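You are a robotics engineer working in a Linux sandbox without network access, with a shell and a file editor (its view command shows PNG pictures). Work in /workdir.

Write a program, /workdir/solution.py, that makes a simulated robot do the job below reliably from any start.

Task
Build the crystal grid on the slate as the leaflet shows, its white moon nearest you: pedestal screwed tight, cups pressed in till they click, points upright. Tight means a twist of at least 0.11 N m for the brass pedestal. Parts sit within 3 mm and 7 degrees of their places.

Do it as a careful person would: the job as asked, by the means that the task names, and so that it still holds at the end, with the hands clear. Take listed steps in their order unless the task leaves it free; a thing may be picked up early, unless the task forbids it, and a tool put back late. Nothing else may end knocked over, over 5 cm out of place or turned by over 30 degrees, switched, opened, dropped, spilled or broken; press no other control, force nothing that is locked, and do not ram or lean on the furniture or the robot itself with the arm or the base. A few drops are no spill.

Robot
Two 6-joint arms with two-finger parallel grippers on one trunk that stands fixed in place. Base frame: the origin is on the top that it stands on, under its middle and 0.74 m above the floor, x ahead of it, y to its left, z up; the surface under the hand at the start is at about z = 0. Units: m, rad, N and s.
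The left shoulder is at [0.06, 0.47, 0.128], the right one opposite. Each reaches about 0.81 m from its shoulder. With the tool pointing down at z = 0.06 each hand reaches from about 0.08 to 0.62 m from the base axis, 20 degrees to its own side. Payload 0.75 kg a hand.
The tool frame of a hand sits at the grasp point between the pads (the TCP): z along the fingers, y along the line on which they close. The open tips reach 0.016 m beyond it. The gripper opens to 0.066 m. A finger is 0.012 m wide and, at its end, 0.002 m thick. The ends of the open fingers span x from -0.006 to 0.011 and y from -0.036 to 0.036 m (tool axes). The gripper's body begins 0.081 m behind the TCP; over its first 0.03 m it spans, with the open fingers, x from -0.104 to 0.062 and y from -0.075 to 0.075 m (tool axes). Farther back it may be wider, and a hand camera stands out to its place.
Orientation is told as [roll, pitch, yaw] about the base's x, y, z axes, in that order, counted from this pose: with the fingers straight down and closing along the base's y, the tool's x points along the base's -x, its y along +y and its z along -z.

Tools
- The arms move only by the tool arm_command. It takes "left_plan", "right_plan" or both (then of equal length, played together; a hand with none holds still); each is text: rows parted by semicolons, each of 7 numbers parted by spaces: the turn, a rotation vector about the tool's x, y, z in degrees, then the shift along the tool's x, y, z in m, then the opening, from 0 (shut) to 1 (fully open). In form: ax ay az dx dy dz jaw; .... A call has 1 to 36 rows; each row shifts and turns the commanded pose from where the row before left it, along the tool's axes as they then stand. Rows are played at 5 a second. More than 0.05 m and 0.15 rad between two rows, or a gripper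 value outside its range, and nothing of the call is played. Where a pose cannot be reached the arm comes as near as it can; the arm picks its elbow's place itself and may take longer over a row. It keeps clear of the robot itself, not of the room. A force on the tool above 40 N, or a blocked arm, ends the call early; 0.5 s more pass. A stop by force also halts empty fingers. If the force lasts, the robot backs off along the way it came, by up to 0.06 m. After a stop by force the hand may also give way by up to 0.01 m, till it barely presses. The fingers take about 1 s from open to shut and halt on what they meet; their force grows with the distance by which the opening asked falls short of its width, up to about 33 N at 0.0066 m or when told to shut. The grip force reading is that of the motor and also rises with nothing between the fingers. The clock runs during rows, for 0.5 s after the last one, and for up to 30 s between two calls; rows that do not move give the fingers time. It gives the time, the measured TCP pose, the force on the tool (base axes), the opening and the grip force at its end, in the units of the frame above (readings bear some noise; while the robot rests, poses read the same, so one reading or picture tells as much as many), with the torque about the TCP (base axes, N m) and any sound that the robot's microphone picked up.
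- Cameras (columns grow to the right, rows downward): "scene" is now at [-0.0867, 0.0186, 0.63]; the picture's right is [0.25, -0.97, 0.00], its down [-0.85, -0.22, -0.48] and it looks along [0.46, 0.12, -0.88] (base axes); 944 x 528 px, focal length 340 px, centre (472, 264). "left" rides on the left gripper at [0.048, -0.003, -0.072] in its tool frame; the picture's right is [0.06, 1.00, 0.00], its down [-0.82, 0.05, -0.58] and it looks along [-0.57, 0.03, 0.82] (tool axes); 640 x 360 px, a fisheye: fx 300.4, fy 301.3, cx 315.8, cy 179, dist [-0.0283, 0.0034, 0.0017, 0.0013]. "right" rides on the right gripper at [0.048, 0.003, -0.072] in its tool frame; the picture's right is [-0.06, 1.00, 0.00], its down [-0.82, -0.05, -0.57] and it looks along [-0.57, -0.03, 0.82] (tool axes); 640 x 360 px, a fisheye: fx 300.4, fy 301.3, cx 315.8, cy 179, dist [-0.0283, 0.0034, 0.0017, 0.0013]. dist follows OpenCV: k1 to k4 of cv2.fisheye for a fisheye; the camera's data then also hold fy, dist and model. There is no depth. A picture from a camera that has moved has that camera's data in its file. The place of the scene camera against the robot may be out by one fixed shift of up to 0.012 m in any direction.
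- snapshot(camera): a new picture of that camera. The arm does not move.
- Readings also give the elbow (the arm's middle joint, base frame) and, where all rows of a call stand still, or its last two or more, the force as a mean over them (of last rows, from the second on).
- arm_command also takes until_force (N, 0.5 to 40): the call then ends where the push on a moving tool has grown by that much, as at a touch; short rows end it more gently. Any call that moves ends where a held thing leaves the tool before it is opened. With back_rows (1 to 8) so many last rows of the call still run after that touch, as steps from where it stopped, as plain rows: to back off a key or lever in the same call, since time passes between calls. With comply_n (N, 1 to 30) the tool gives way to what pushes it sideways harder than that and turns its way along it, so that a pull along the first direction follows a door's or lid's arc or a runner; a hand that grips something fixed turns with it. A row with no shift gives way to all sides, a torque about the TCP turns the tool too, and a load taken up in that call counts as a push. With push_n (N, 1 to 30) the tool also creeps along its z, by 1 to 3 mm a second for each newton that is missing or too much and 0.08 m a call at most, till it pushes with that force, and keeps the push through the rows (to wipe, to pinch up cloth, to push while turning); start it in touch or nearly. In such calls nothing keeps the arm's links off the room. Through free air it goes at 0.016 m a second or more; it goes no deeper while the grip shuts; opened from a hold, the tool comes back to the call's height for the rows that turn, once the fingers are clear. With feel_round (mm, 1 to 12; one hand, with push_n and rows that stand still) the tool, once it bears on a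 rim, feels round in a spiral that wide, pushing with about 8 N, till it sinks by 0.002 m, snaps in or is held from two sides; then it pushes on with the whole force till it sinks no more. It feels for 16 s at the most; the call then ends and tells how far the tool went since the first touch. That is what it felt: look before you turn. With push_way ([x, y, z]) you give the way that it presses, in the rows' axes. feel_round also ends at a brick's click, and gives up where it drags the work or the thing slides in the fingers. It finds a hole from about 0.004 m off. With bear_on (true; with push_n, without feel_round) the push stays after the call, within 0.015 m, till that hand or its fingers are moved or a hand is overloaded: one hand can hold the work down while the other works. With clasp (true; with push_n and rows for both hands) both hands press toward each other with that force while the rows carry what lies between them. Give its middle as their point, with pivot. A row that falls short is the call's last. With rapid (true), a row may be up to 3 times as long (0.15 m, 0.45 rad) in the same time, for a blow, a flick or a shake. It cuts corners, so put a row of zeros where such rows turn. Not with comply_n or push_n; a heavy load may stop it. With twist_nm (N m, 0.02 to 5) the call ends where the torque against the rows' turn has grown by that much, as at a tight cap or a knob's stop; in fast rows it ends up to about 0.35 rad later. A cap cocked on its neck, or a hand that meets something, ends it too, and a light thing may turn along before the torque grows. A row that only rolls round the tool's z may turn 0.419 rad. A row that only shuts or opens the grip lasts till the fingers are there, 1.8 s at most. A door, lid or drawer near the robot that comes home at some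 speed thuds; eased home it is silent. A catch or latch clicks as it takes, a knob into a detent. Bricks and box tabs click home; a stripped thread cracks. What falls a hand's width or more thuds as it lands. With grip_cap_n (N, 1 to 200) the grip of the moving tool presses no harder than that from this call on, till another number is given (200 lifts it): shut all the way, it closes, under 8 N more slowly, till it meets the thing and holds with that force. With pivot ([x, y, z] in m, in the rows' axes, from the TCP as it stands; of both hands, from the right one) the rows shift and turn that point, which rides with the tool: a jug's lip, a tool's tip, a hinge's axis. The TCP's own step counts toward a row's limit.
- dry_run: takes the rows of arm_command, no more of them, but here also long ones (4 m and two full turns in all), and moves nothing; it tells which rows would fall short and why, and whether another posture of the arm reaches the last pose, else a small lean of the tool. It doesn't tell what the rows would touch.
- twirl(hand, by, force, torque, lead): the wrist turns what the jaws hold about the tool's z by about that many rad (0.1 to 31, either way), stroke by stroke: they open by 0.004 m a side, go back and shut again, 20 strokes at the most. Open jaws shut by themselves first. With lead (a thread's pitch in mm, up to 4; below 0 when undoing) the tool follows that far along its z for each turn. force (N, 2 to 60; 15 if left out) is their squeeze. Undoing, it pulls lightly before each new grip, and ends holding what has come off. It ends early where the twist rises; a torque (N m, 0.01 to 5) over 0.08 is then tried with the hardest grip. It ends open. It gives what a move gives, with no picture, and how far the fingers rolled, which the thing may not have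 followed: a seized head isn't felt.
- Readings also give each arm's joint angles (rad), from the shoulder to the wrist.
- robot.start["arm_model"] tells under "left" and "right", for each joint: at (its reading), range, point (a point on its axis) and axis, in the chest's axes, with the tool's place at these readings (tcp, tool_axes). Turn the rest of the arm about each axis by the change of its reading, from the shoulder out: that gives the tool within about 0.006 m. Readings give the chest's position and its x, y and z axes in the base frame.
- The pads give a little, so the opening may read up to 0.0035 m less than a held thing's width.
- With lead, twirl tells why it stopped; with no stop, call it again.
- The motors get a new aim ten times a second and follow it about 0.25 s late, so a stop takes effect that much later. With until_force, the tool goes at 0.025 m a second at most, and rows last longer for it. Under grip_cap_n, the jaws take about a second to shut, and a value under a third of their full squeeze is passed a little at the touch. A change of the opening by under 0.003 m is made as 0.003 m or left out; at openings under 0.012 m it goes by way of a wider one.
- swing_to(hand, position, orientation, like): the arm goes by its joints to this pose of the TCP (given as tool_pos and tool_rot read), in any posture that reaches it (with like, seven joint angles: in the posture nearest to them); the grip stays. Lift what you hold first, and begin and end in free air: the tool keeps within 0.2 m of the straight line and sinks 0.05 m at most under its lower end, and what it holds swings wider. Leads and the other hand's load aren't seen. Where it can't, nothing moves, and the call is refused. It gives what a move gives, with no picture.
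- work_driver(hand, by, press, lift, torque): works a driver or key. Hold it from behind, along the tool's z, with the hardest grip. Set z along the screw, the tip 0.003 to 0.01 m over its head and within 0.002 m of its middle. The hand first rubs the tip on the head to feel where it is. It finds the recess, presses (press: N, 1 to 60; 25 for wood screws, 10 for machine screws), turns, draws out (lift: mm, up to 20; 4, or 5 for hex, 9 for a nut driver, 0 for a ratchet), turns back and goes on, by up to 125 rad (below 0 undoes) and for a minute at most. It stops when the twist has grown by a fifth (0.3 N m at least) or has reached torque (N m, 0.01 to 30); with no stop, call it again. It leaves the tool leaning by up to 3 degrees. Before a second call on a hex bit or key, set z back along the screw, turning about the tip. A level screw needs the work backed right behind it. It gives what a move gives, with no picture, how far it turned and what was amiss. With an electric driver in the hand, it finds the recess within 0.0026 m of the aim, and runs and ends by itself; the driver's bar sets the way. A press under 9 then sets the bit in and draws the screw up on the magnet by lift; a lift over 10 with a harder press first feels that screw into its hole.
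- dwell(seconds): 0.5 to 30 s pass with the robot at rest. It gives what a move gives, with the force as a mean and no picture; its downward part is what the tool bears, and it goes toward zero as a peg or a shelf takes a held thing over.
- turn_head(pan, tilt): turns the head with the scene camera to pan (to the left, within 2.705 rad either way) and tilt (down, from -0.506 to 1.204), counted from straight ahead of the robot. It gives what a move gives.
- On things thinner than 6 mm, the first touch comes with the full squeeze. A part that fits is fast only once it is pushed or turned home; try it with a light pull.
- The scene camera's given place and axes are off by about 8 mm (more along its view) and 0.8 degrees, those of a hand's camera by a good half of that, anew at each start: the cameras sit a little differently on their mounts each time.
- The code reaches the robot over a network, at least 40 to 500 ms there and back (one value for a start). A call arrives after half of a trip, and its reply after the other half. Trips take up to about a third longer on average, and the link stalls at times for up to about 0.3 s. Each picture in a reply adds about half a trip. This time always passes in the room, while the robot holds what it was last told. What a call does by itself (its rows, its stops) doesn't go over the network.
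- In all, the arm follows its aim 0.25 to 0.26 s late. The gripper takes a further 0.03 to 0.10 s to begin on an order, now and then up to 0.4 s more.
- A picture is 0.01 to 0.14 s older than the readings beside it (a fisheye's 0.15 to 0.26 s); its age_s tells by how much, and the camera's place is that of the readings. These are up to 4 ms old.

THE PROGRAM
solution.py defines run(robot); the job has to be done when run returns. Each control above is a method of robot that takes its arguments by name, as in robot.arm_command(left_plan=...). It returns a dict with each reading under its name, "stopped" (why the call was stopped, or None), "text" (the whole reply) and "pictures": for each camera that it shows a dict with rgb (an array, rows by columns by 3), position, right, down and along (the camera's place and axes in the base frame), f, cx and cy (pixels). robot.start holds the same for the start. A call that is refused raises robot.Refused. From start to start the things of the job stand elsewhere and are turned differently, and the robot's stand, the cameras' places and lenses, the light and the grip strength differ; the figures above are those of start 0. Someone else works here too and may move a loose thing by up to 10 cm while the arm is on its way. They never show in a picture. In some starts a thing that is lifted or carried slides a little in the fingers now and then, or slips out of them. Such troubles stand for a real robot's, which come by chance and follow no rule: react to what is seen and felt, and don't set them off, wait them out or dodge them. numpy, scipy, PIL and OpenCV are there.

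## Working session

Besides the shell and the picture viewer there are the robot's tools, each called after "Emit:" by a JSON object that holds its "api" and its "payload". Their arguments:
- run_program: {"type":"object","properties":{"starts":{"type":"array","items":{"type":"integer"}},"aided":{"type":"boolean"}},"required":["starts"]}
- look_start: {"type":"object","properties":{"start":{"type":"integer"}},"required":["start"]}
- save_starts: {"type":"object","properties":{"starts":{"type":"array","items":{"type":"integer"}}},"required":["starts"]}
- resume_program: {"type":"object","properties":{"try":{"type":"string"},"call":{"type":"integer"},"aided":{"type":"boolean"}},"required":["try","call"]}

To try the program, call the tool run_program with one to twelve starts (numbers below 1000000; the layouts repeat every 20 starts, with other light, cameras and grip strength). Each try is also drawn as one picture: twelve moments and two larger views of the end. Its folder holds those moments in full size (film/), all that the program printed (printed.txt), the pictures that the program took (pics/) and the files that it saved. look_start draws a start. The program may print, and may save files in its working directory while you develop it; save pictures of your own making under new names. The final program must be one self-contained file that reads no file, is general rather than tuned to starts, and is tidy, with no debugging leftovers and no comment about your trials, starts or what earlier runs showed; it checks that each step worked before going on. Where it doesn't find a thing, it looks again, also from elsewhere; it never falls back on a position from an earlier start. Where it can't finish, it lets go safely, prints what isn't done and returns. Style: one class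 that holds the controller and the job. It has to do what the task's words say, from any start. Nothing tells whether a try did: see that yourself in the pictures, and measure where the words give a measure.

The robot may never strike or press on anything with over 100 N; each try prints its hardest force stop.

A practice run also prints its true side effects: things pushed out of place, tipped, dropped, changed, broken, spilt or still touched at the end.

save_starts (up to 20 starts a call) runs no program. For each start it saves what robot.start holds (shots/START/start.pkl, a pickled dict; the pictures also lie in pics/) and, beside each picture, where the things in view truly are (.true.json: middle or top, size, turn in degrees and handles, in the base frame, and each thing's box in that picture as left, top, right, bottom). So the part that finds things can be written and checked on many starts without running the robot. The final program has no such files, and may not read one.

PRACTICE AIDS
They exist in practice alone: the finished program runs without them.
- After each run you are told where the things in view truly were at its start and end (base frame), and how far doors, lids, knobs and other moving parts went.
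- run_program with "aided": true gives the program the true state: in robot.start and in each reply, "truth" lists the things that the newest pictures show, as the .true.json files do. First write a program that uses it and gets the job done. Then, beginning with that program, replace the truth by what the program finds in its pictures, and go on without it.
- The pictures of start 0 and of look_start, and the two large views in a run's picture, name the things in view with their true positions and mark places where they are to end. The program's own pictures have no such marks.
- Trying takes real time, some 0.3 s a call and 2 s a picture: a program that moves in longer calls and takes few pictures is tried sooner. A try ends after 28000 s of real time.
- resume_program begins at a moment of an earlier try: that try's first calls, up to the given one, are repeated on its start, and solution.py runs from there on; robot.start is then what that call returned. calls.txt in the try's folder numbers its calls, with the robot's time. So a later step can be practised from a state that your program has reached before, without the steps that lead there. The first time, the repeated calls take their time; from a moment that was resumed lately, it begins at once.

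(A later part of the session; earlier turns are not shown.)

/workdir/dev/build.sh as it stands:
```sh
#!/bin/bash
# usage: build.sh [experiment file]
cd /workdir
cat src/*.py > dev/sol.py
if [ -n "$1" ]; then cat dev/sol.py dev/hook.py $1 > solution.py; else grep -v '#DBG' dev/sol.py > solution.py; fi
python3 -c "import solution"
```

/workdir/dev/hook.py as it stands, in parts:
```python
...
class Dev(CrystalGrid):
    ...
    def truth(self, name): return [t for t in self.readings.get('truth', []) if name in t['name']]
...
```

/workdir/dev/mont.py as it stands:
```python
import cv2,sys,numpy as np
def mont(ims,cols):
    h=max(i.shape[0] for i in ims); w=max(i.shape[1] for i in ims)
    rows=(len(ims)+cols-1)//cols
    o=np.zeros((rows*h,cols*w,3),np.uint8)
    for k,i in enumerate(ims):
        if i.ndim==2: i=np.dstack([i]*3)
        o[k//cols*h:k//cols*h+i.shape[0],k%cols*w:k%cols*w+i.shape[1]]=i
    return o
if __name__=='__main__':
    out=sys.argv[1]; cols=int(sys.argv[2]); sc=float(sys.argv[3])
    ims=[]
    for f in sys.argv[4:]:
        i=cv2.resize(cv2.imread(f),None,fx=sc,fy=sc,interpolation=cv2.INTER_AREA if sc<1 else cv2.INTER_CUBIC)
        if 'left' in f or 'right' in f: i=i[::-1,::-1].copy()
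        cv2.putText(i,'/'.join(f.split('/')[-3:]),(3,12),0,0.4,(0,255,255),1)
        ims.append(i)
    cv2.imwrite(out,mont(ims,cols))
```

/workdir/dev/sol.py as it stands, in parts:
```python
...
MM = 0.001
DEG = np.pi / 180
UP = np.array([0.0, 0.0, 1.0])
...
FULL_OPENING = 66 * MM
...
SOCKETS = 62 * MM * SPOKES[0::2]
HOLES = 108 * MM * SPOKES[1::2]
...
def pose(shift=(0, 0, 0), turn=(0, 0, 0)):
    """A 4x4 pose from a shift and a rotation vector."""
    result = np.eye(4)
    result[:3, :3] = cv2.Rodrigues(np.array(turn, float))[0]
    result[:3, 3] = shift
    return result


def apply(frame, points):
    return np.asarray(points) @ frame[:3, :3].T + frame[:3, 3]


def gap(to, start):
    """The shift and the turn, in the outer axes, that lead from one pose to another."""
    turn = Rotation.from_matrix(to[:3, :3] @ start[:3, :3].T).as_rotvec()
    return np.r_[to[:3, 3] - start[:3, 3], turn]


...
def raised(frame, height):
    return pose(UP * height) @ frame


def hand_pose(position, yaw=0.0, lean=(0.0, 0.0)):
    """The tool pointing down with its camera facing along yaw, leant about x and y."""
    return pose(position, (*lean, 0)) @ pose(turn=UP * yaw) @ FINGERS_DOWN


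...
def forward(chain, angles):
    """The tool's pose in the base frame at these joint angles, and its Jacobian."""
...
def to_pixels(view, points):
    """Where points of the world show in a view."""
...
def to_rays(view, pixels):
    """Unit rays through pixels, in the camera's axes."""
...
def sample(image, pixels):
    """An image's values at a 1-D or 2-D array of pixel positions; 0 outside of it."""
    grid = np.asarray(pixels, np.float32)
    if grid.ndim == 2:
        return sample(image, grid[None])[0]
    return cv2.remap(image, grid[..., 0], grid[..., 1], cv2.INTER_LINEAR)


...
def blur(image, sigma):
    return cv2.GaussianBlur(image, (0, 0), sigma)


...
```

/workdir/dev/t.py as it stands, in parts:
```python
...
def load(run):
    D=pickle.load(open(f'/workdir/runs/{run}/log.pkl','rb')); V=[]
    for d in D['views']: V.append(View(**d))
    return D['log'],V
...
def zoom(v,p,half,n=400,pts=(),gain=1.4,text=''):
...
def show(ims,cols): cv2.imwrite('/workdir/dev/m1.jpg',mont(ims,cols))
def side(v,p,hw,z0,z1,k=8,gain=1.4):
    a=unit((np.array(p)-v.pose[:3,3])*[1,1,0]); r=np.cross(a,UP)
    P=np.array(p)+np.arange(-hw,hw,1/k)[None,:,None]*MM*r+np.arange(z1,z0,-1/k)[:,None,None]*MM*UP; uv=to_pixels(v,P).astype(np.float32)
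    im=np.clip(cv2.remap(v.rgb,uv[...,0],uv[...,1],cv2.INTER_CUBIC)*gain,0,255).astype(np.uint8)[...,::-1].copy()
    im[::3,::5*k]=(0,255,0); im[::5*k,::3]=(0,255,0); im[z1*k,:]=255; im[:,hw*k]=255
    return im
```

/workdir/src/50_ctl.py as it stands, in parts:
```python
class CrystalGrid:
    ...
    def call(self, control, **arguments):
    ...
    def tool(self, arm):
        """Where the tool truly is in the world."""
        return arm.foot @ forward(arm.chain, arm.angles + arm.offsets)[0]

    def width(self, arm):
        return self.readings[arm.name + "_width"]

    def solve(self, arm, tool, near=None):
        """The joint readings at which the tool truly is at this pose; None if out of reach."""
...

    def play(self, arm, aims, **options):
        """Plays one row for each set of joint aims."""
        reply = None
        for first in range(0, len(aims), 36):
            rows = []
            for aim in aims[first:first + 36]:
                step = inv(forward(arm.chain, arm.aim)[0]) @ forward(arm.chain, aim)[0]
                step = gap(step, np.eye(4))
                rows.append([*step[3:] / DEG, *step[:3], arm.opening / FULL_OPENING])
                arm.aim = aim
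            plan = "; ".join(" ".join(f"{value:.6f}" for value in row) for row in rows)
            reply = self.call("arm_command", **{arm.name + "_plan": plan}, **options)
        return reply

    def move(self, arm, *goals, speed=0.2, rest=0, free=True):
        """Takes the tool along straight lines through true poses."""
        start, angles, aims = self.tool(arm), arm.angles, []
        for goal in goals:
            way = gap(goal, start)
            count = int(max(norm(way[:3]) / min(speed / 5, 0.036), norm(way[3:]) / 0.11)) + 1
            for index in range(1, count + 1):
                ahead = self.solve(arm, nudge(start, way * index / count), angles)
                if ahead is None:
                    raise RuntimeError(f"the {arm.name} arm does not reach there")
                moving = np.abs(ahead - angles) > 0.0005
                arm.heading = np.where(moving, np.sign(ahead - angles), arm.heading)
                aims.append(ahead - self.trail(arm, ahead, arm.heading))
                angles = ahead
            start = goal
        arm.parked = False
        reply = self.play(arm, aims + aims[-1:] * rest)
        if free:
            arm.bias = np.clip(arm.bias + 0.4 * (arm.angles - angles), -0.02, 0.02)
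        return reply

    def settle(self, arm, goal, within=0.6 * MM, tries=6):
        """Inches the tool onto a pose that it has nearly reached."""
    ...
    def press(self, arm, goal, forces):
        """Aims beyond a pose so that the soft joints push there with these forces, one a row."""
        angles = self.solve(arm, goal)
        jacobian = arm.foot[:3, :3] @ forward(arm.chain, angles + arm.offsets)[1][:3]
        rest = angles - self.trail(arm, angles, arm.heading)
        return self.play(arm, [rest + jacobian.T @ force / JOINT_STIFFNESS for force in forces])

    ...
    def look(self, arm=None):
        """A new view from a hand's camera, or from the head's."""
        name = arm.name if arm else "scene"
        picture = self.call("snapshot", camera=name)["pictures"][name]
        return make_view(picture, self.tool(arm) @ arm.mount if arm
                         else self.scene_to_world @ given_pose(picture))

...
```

View /workdir/start0/pics/000_scene.png

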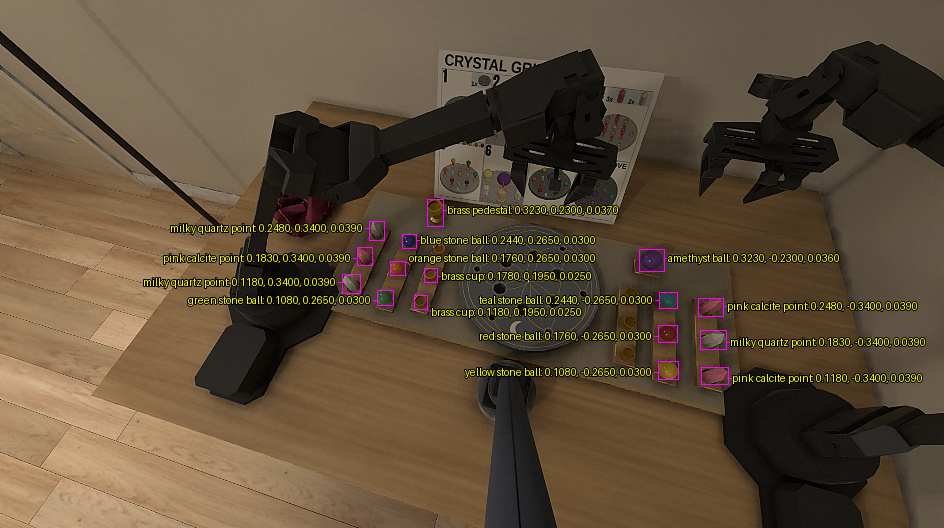

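```bash
cd /workdir && cat > dev/b1.py <<'E'
from t import *
log,V=load('008_start1')
print([(v.call,v.name) for v in V])
ims=[]
for v in V:
    if v.name=='left':
        im=np.clip(v.rgb*1.3,0,255).astype(np.uint8)[::-1,::-1,::-1].copy(); cv2.putText(im,str(v.call),(3,12),0,0.5,(0,255,255),1); ims.append(im)
show(ims[:15],3)
E
cd dev && python3 b1.py; ls ../runs/008_start1 ../runs/008_start1/film
```

```text
[(68, 'right'), (78, 'right'), (85, 'right'), (102, 'right'), (108, 'left'), (110, 'left'), (113, 'left'), (118, 'left'), (119, 'right'), (128, 'left'), (129, 'right'), (133, 'left'), (139, 'left'), (141, 'left'), (144, 'left'), (153, 'left'), (154, 'right'), (158, 'right'), (161, 'left'), (165, 'left'), (167, 'left'), (170, 'left'), (173, 'left'), (174, 'right')]
../runs/008_start1:
calls.txt
film
film.png
log.pkl
pics
printed.txt
solution.py

../runs/008_start1/film:
00_68s.png
01_81s.png
02_87s.png
03_98s.png
04_110s.png
05_123s.png
06_130s.png
07_146s.png
08_163s.png
09_182s.png
10_192s.png
11_209s.png
```

View /workdir/dev/m1.jpg

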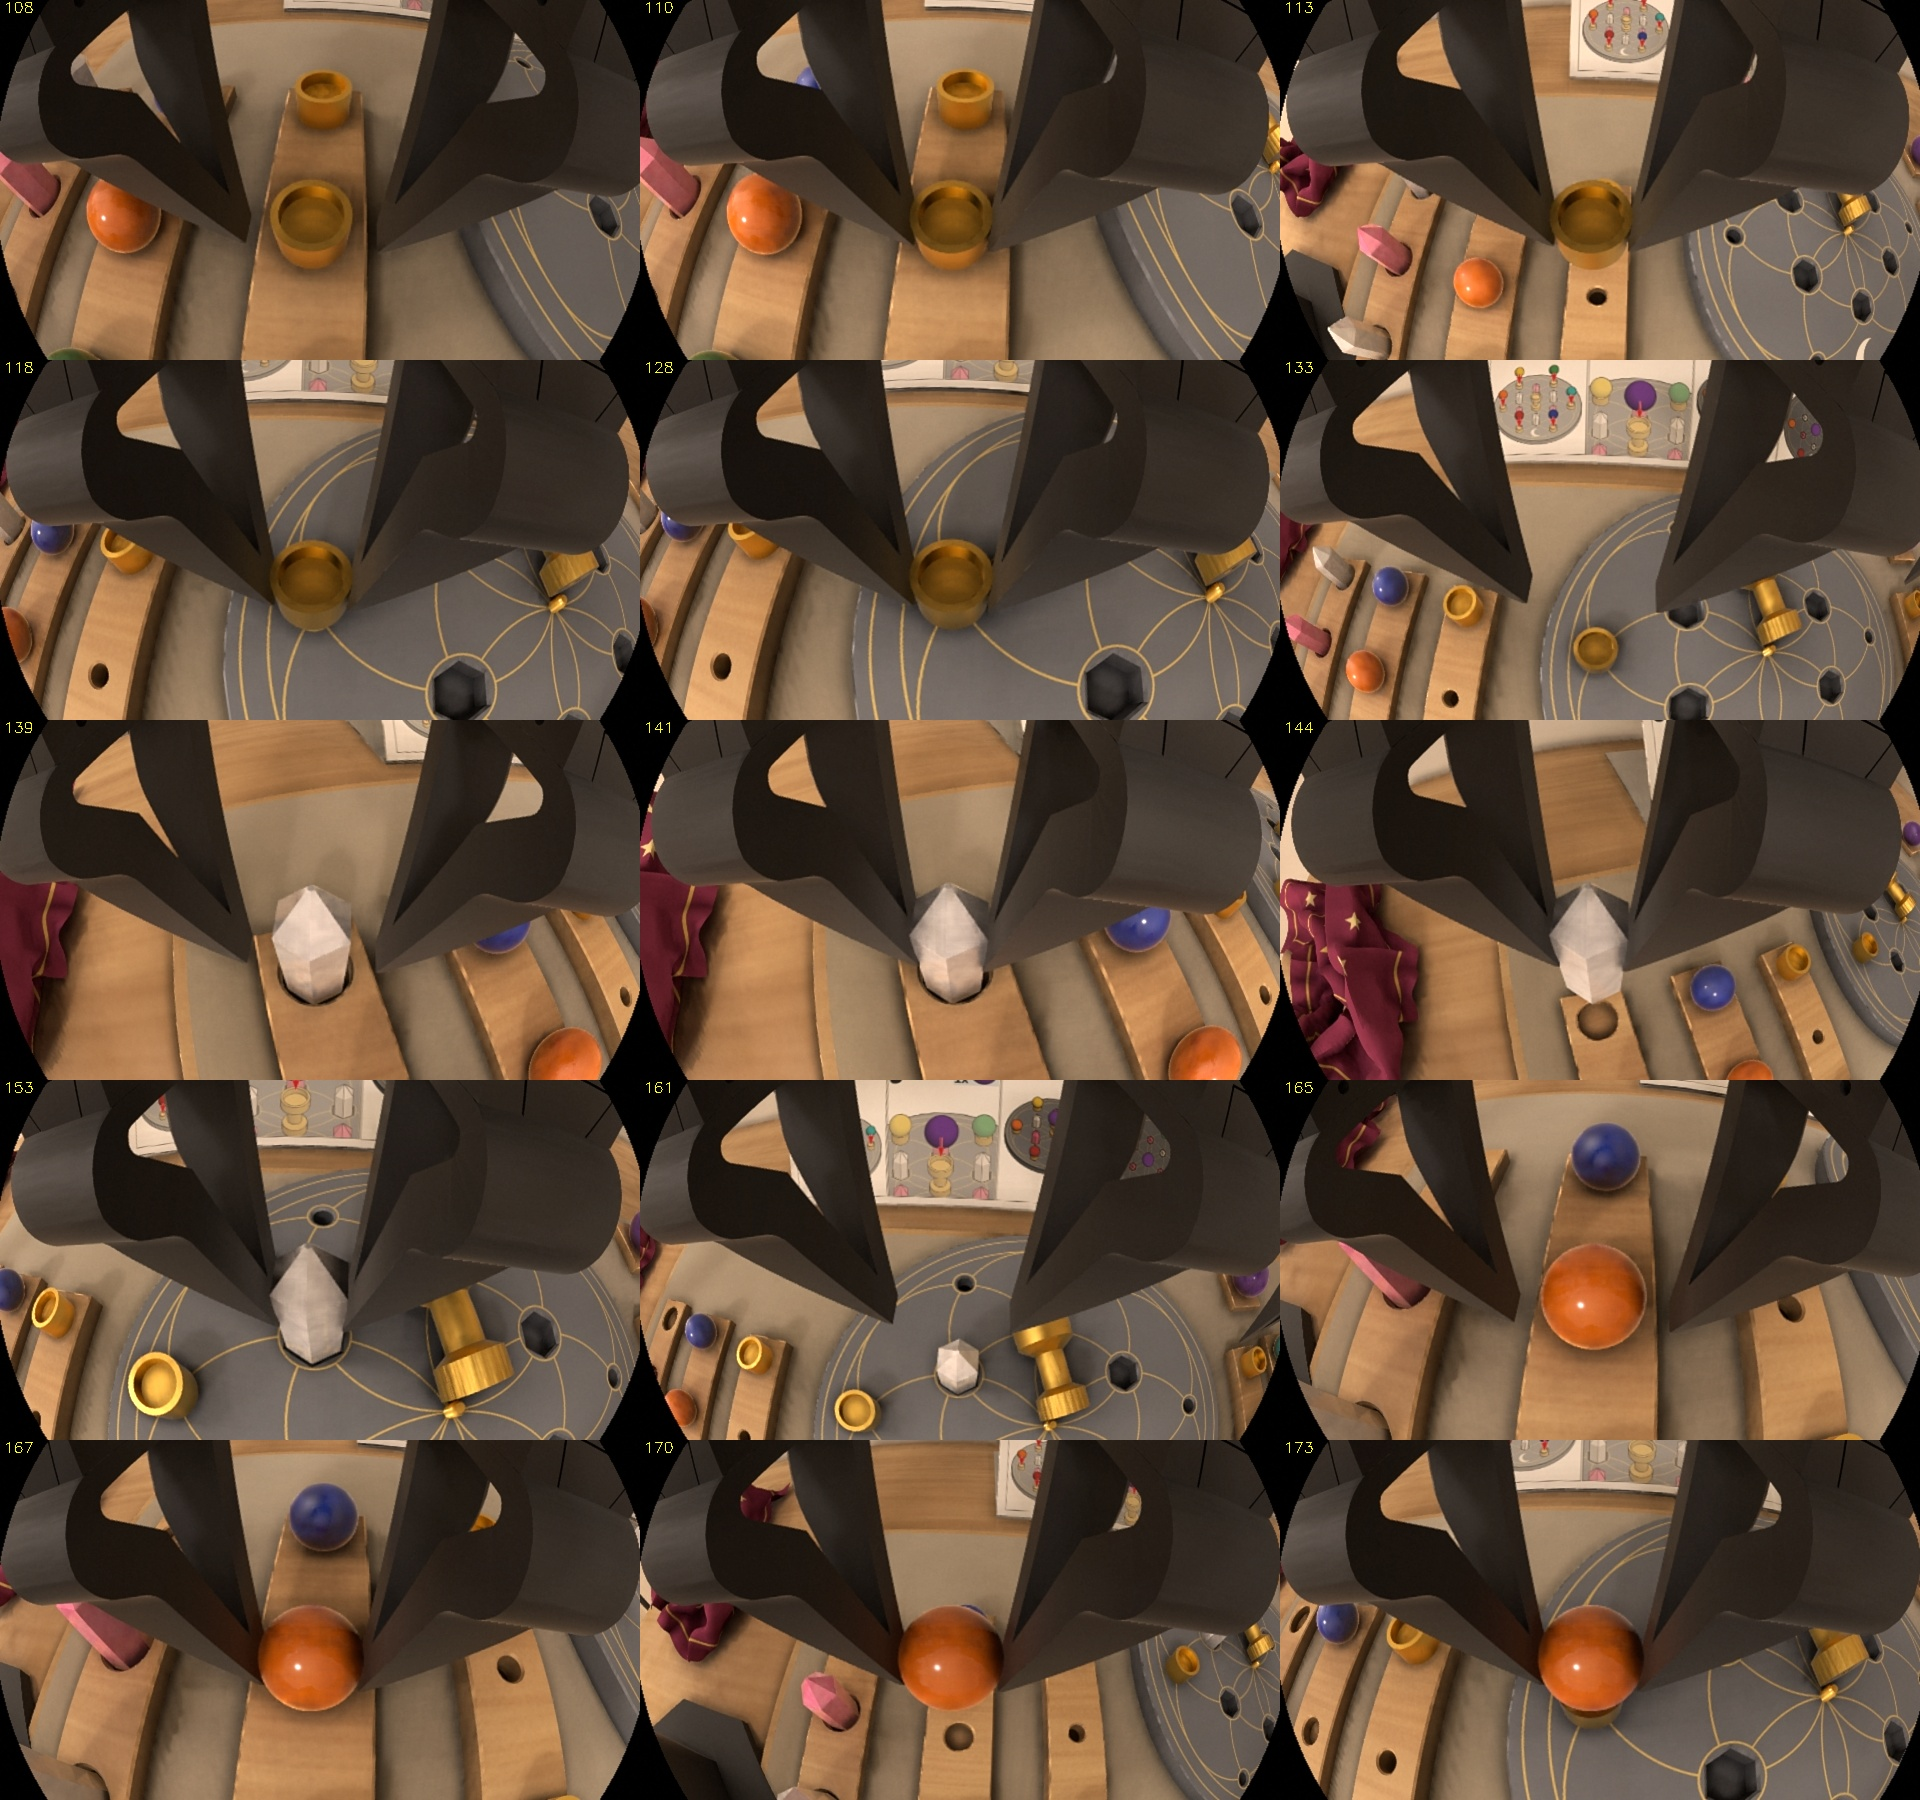

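```bash
cd /workdir && python3 - <<'E'
p='src/50_ctl.py'; s=open(p).read()
a=s.index('    def play(self'); b=s.index('    def move(self')
s=s[:a]+'''    def play(self, arm, aims, **options):
        """Leads the arm's aim through these joint angles, in rows as long as are allowed."""
        rows, last = [], arm.aim
        for aim in aims:
            way = gap(inv(forward(arm.chain, last)[0]) @ forward(arm.chain, aim)[0], np.eye(4))
            most = 0.14 if np.any(aim[:5] != last[:5]) else 0.4
            count = int(max(norm(way[:3]) / 0.047, norm(way[3:]) / most)) + 1
            for ahead in np.linspace(last, aim, count + 1)[1:]:
                step = gap(inv(forward(arm.chain, last)[0]) @ forward(arm.chain, ahead)[0], np.eye(4))
                row = [*step[3:] / DEG, *step[:3], arm.opening / FULL_OPENING]
                rows.append((" ".join(f"{value:.6f}" for value in row), ahead))
                last = ahead
        for first in range(0, len(rows), 36):
            plan, reached = zip(*rows[first:first + 36])
            reply = self.call("arm_command", **{arm.name + "_plan": "; ".join(plan)}, **options)
            arm.aim = reached[-1]
        return reply

'''+s[b:]
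open(p,'w').write(s)
E
cat > dev/e4.py <<'E'
RESUME=('007_start1', 63)
def experiment(j):
    L, R = j.arms['left'], j.arms['right']
    def say(t, g): print(len(j.log), t, gap(j.tool(L), g) * U, 'F', j.readings['left_force'], j.readings['left_ft_torque'][2], 'e6 %.0f' % ((L.aim - L.angles)[5] * 1e3), 'w %.1f' % (j.width(L) * 1e3), j.readings['left_grasp_force'], j.readings['clock'])
    g = hand_pose((-0.0011, 0, 0.051 - 0.0028))
    print(L.chain.limits[5], L.angles[5])
    def spin(q6, step, **k):
        n = int(abs(q6 - L.aim[5]) / step) + 1
        return j.play(L, [np.r_[L.aim[:5], L.aim[5] + (q6 - L.aim[5]) * (i + 1) / n] for i in range(n)], **k)
    def at(q6):
        q = j.solve(L, g); return g @ pose(turn=-UP * (q6 - q[5]))
    def tr(): j.look(R); print([(t.get('middle'), t.get('top'), t.get('turn')) for t in j.truth('pedestal')])
    j.move(L, raised(g, 9.5 * MM), speed=0.02); j.settle(L, raised(g, 9.5 * MM)); say(9.5, g); tr(); print(j.truth('pedestal'))
    j.move(L, raised(g, 7 * MM), speed=0.02, free=False); say(7, g)
    j.press(L, raised(g, 7 * MM), [-2 * UP, -4 * UP]); say('p4', g)
    for q in (0.5, 0, -0.5, -1, -1.5, -2.0, -2.5, -1.5, 0, 1.5, 2.5):
        spin(q, 0.2); say('turn %.1f' % q, g)
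    tr()
    j.press(L, raised(at(2.5), 2 * MM), [-4 * UP]); say('p4', g)
    for q in (1.5, 0.5, -0.5, -1.5, -2.5):
        spin(q, 0.2); say('turn %.1f' % q, g)
    tr()
E
dev/build.sh dev/e4.py
```

```text
(no output)
```

Emit:
{"api": "resume_program", "payload": {"try": "007_start1", "call": 63, "aided": true}}

```text
start 1: the program ran to its end; ended at 126 s after 23 calls; force stops 0; side effects: none; picture: runs/009_start1/film.png
truly, at the start (base frame, m): amethyst ball middle [0.323, -0.23, 0.036], turned 90.0 degrees; red stone ball middle [0.176, -0.265, 0.03], turned 90.0 degrees; milky quartz point middle [0.118, 0.34, 0.039], turned 98.0 degrees; orange stone ball middle [0.176, 0.265, 0.03], turned 90.0 degrees; pink calcite point middle [0.183, 0.34, 0.039], turned 115.0 degrees; yellow stone ball middle [0.108, -0.265, 0.03], turned 90.0 degrees; milky quartz point middle [0.248, 0.34, 0.039], turned 132.0 degrees; green stone ball middle [0.108, 0.265, 0.03], turned 90.0 degrees; pink calcite point middle [0.118, -0.34, 0.039], turned 149.0 degrees; teal stone ball middle [0.244, -0.265, 0.03], turned 90.0 degrees; milky quartz point middle [0.183, -0.34, 0.039], turned 166.0 degrees; blue stone ball middle [0.244, 0.265, 0.03], turned 90.0 degrees; pink calcite point middle [0.248, -0.34, 0.039], turned -177.0 degrees; brass pedestal middle [0.323, 0.23, 0.037], turned 90.0 degrees; brass cup middle [0.118, 0.195, 0.025], turned 90.0 degrees; brass cup middle [0.178, 0.195, 0.025], turned 90.0 degrees
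truly, at the end (base frame, m): amethyst ball middle [0.323, -0.23, 0.036], turned 90.0 degrees; red stone ball middle [0.176, -0.265, 0.03], turned 90.0 degrees; milky quartz point middle [0.118, 0.34, 0.039], turned 98.0 degrees; orange stone ball middle [0.176, 0.265, 0.03], turned 90.0 degrees; pink calcite point middle [0.183, 0.34, 0.039], turned 115.0 degrees; yellow stone ball middle [0.108, -0.265, 0.03], turned 90.0 degrees; milky quartz point middle [0.248, 0.34, 0.039], turned 132.0 degrees; green stone ball middle [0.108, 0.265, 0.03], turned 90.0 degrees; pink calcite point middle [0.118, -0.34, 0.039], turned 149.0 degrees; teal stone ball middle [0.244, -0.265, 0.03], turned 90.0 degrees; milky quartz point middle [0.183, -0.34, 0.039], turned 166.0 degrees; blue stone ball middle [0.244, 0.265, 0.03], turned 90.0 degrees; pink calcite point middle [0.248, -0.34, 0.039], turned -177.0 degrees; brass pedestal middle [0.222, 0.045, 0.04], turned -3.0 degrees; brass cup middle [0.118, 0.195, 0.025], turned 90.0 degrees; brass cup middle [0.178, 0.195, 0.025], turned 90.0 degrees
[-3.1  3.1] 1.2787490848857934
64 9.5 [ 0.3  0.   9.6  0.1 -0.3 -0.2] F [2.7, -7.4, -2.1] 0.02 e6 -4 w 31.3 20.8 96.8
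[(None, None, None)]
[{'name': 'brass pedestal', 'centre': [0.218, -0.001, 0.063], 'size': [0.034, 0.034, 0.055], 'yaw': 90.0, 'tilt': 2, 'foot_top_z': [0.034, 0.091]}]
66 7 [-1.  -1.5  9.2 -0.3 -0.1 -0.1] F [0.2, -1.8, 0.5] -0.04 e6 5 w 31.3 20.5 97.7
67 p4 [-0.8 -1.4  8.8 -0.4  0.1 -0.1] F [0.7, -4.1, 8.7] -0.03 e6 7 w 31.3 20.9 98.7
68 turn 0.5 [ -1.2  -0.1   8.6  -0.4   0.1 -43.9] F [0.0, -1.7, 8.3] 0.09 e6 -11 w 31.3 20.8 100.0
69 turn 0.0 [ -0.2   0.6   8.7  -0.1  -0.  -72.6] F [-0.1, 1.9, 4.9] 0.09 e6 -11 w 31.3 20.8 101.2
70 turn -0.5 [   0.8    0.5    8.5   -0.2   -0.3 -101.2] F [-0.3, 0.7, 5.1] 0.08 e6 -9 w 31.3 21.2 102.4
71 turn -1.0 [   1.5   -0.2    7.9   -0.2   -0.4 -129.9] F [0.7, -1.5, 3.6] 0.02 e6 -8 w 31.3 21.4 103.6
72 turn -1.5 [   1.1   -0.8    6.9   -0.3   -0.9 -158.5] F [-1.1, 0.8, 1.2] 0.03 e6 -8 w 31.3 21.5 104.8
73 turn -2.0 [  0.1  -0.7   6.4   0.2   0.7 172.7] F [0.5, -2.4, 2.9] 0.07 e6 -7 w 31.3 21.1 106.0
74 turn -2.5 [ -0.1  -0.2   6.    0.2   0.5 144.3] F [0.5, -1.2, 0.1] 0.01 e6 -10 w 31.3 21.5 107.2
75 turn -1.5 [   0.4   -1.4    5.4   -0.3   -0.8 -159.5] F [-0.8, 1.5, -1.1] -0.05 e6 8 w 31.3 21.2 109.0
76 turn 0.0 [  3.2   0.5   3.6  -0.2  -0.2 -73.2] F [0.7, -1.9, -0.9] -0.01 e6 7 w 31.3 20.6 111.2
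77 turn 1.5 [-1.8  0.3  1.6  0.   0.2 11.4] F [-1.3, -3.7, -0.6] -0.3 e6 22 w 30.6 20.8 113.4
78 turn 2.5 [-5.9 -8.3  2.4 -1.3  0.8 68.4] F [1.5, -10.2, -6.4] -0.32 e6 15 w 24.8 20.6 115.2
[(None, None, None)]
  [80] arm_command stopped in row 1 (left hand): the held thing left the tool; the commanded pose is now the measured one ['stopped in row 1 (left hand): the held thing left the tool; the commanded pose is now the measured one']
80 p4 [-1.7  0.1  0.   0.2  0.2 69.8] F [0.3, -3.4, 0.3] -0.03 e6 11 w 0.0 17.2 116.5
81 turn 1.5 [-2.4  0.8 -0.1  0.3  0.4 12.6] F [-0.2, 0.6, -0.1] 0.04 e6 1 w 0.0 16.8 118.2
82 turn 0.5 [ -2.2   0.6  -0.1   0.    0.5 -44.8] F [0.1, 1.7, -0.5] 0.05 e6 4 w 0.0 16.7 120.0
83 turn -0.5 [  -1.6    1.     0.1   -0.     0.4 -102.1] F [-0.8, 1.8, -0.3] 0.04 e6 2 w 0.0 16.6 121.8
84 turn -1.5 [  -1.9   -0.2    0.    -0.5    0.1 -159.7] F [0.7, -0.8, 0.6] 0.05 e6 8 w 0.0 16.0 123.6
85 turn -2.5 [ -2.3   1.2  -0.1   0.8  -0.3 143.5] F [-1.9, 4.1, 0.1] 0.06 e6 0 w 0.0 16.8 125.4
[(None, None, None)]
```

```bash
cd /workdir/dev && cat > b2.py <<'E'
from t import *
log,V=load('009_start1')
ims=[zoom(v,np.array([0,0,0.03]),0.05,500) for v in V]
show(ims,3)
for e in log[63:]:
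    print([t for t in e['o'].get('truth',[]) if 'pedestal' in t['name']][:1] if e['control']=='snapshot' else '',end='')
E
python3 b2.py
```

```text
[{'name': 'brass pedestal', 'centre': [0.218, -0.001, 0.063], 'size': [0.034, 0.034, 0.055], 'yaw': 90.0, 'tilt': 2, 'foot_top_z': [0.034, 0.091]}][{'name': 'brass pedestal', 'centre': [0.218, 0.007, 0.056], 'size': [0.034, 0.034, 0.055], 'yaw': 35.0, 'tilt': 0, 'foot_top_z': [0.028, 0.083]}][{'name': 'brass pedestal', 'centre': [0.222, 0.045, 0.04], 'size': [0.034, 0.034, 0.055], 'yaw': -3.0, 'tilt': 86, 'foot_top_z': [0.015, 0.066]}]
```

View /workdir/dev/m1.jpg

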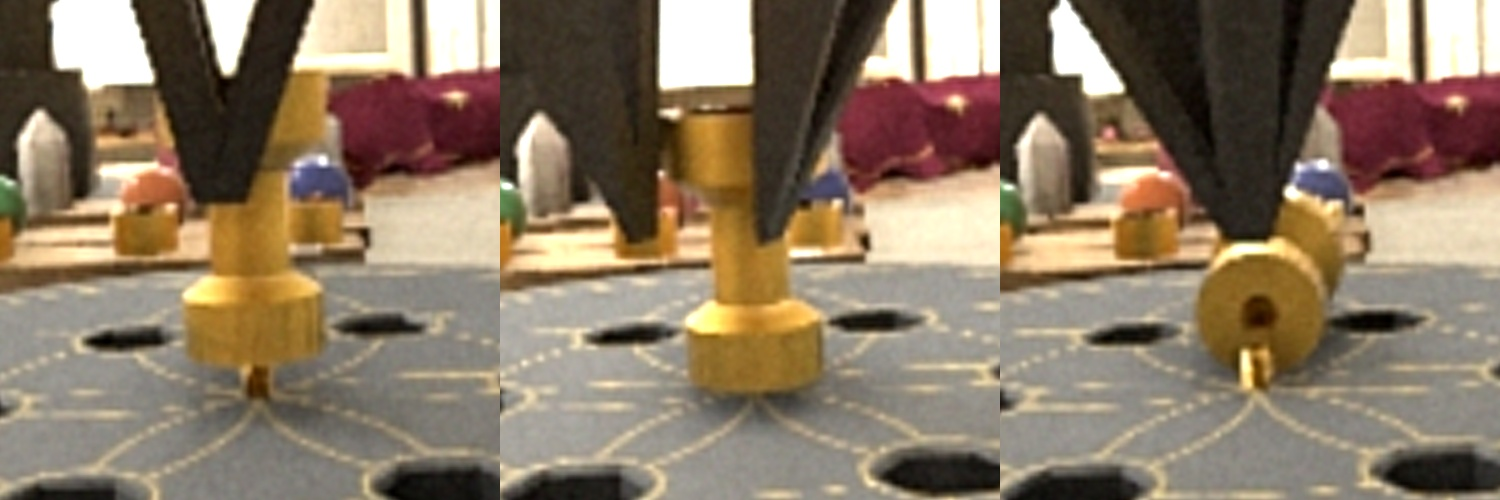

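```bash
cd /workdir/dev && cat > b3.py <<'E'
from t import *
log,V=load('008_start1')
D={v.call:v for v in V}
W = lambda x, y, z: np.array([x - 0.218, y + 0.0005, z - 0.025])
ims=[side(D[174],SOCKETS[1],20,50,-5,10), side(D[174],HOLES[1],20,50,-5,10), side(D[119],HOLES[1],20,50,-5,10),side(D[154],SOCKETS[1],20,50,-5,10)]
ims+=[zoom(D[139],W(0.248,0.34,0.045),0.025,400),zoom(D[161],SOCKETS[1]+UP*0.03,0.025,400),zoom(D[170],W(0.183,0.34,0.045),0.025,400),zoom(D[108],W(0.178,0.195,0.03),0.02,400)]
show(ims,4)
E
python3 b3.py
```

```text
Traceback (most recent call last):
  File "/workdir/dev/b3.py", line 5, in <module>
    ims=[side(D[174],SOCKETS[1],20,50,-5,10), side(D[174],HOLES[1],20,50,-5,10), side(D[119],HOLES[1],20,50,-5,10),side(D[154],SOCKETS[1],20,50,-5,10)]
         ~~~~^^^^^^^^^^^^^^^^^^^^^^^^^^^^^^^
  File "/workdir/dev/t.py", line 28, in side
    im=np.clip(cv2.remap(v.rgb,uv[...,0],uv[...,1],cv2.INTER_CUBIC)*gain,0,255).astype(np.uint8)[...,::-1].copy()
               ~~~~~~~~~^^^^^^^^^^^^^^^^^^^^^^^^^^^^^^^^^^^^^^^^^^^
cv2.error: OpenCV(4.12.0) /io/opencv/modules/imgproc/src/imgwarp.cpp:1703: error: (-215:Assertion failed) !_map1.empty() in function 'remap'
```

View /workdir/dev/m1.jpg

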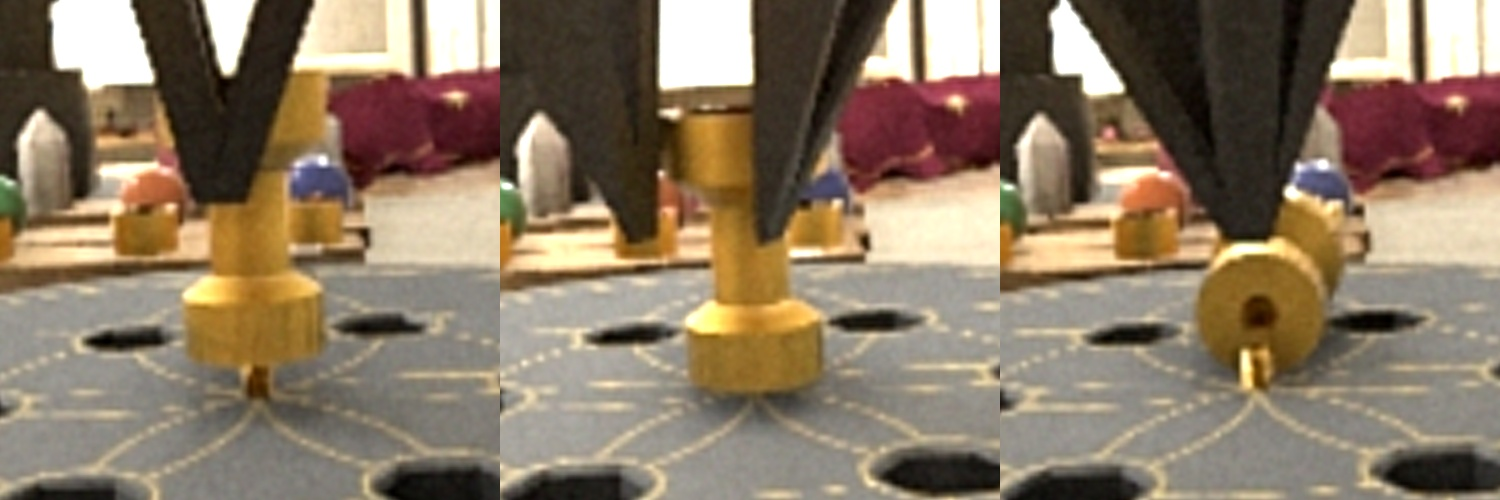

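```bash
cd /workdir/dev && sed -i 's/20,50,-5,10/20,-5,50,10/g' b3.py && python3 b3.py
```

```text
(no output)
```

View /workdir/dev/m1.jpg

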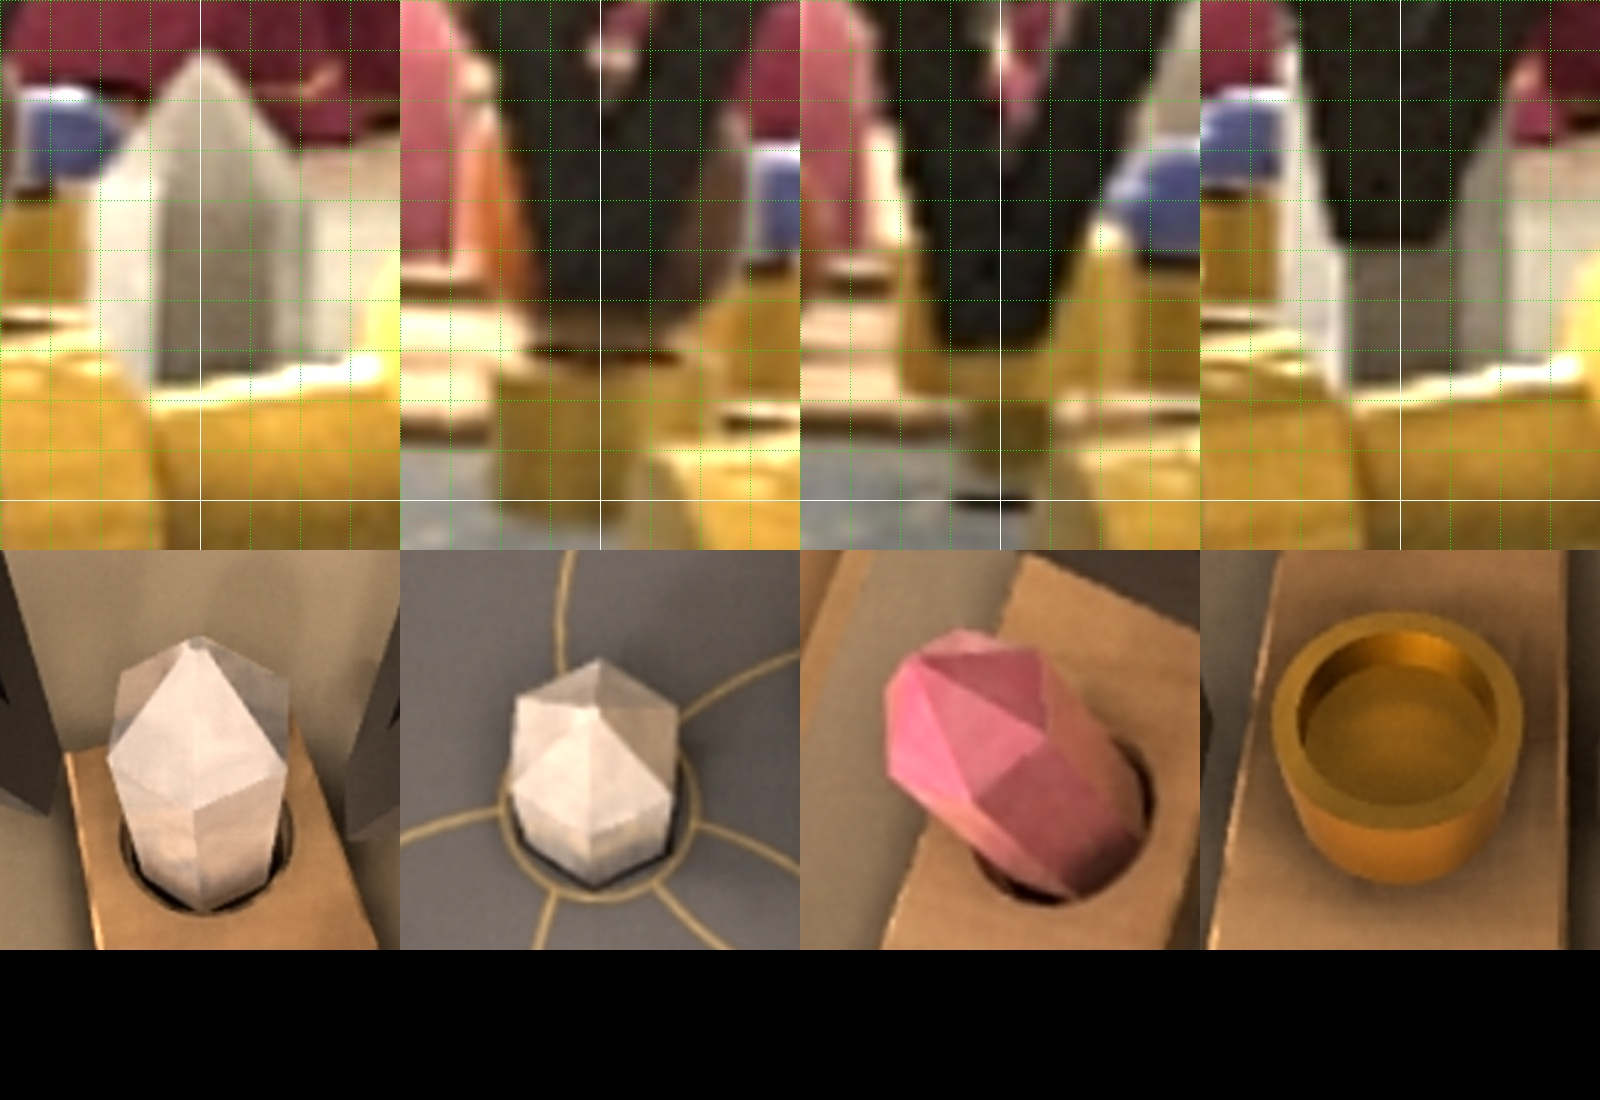

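```bash
cd /workdir/dev && cat > b4.py <<'E'
from t import *
log,V=load('008_start1')
D={v.call:v for v in V}
ims=[]
for c in (133,144,174):
    v=D[c]; k=2
    x=np.arange(-100,70,1/k); y=np.arange(-150,150,1/k)
    P=np.stack(np.broadcast_arrays(x[:,None],y[None],16.),-1)*MM
    im=np.clip(sample(v.rgb,to_pixels(v,apply(v.tool,P)))*1.6,0,255).astype(np.uint8)[...,::-1].copy()
    im[::20*k,::3]=(0,255,0); im[::3,10*k::20*k]=(0,255,0); im[100*k]=255; im[:,150*k]=255
    X,Y=P[...,0]/MM,np.abs(P[...,1])/MM-v.width/2/MM
    m=(Y>np.maximum(-0.35*X-2,-1))&(X<np.maximum(12-0.55*Y,-4-0.2*Y))
    im[cv2.Canny(m.astype(np.uint8)*255,50,100)>0]=(0,0,255)
    ims.append(im); print(v.width)
    g=v.rgb.max(2); r=to_rays(v,np.argwhere(cv2.blur(g,(5,5))<6)[:,::-1].astype(float)); print(np.percentile(np.arccos(r[:,2])/DEG,[0.1,1,5]))
show(ims,3)
E
python3 b4.py
```

```text
0.0396
[64.19 64.39 64.71]
0.0191
[64.27 64.45 64.72]
0.0659
[56.87 64.28 64.66]
```

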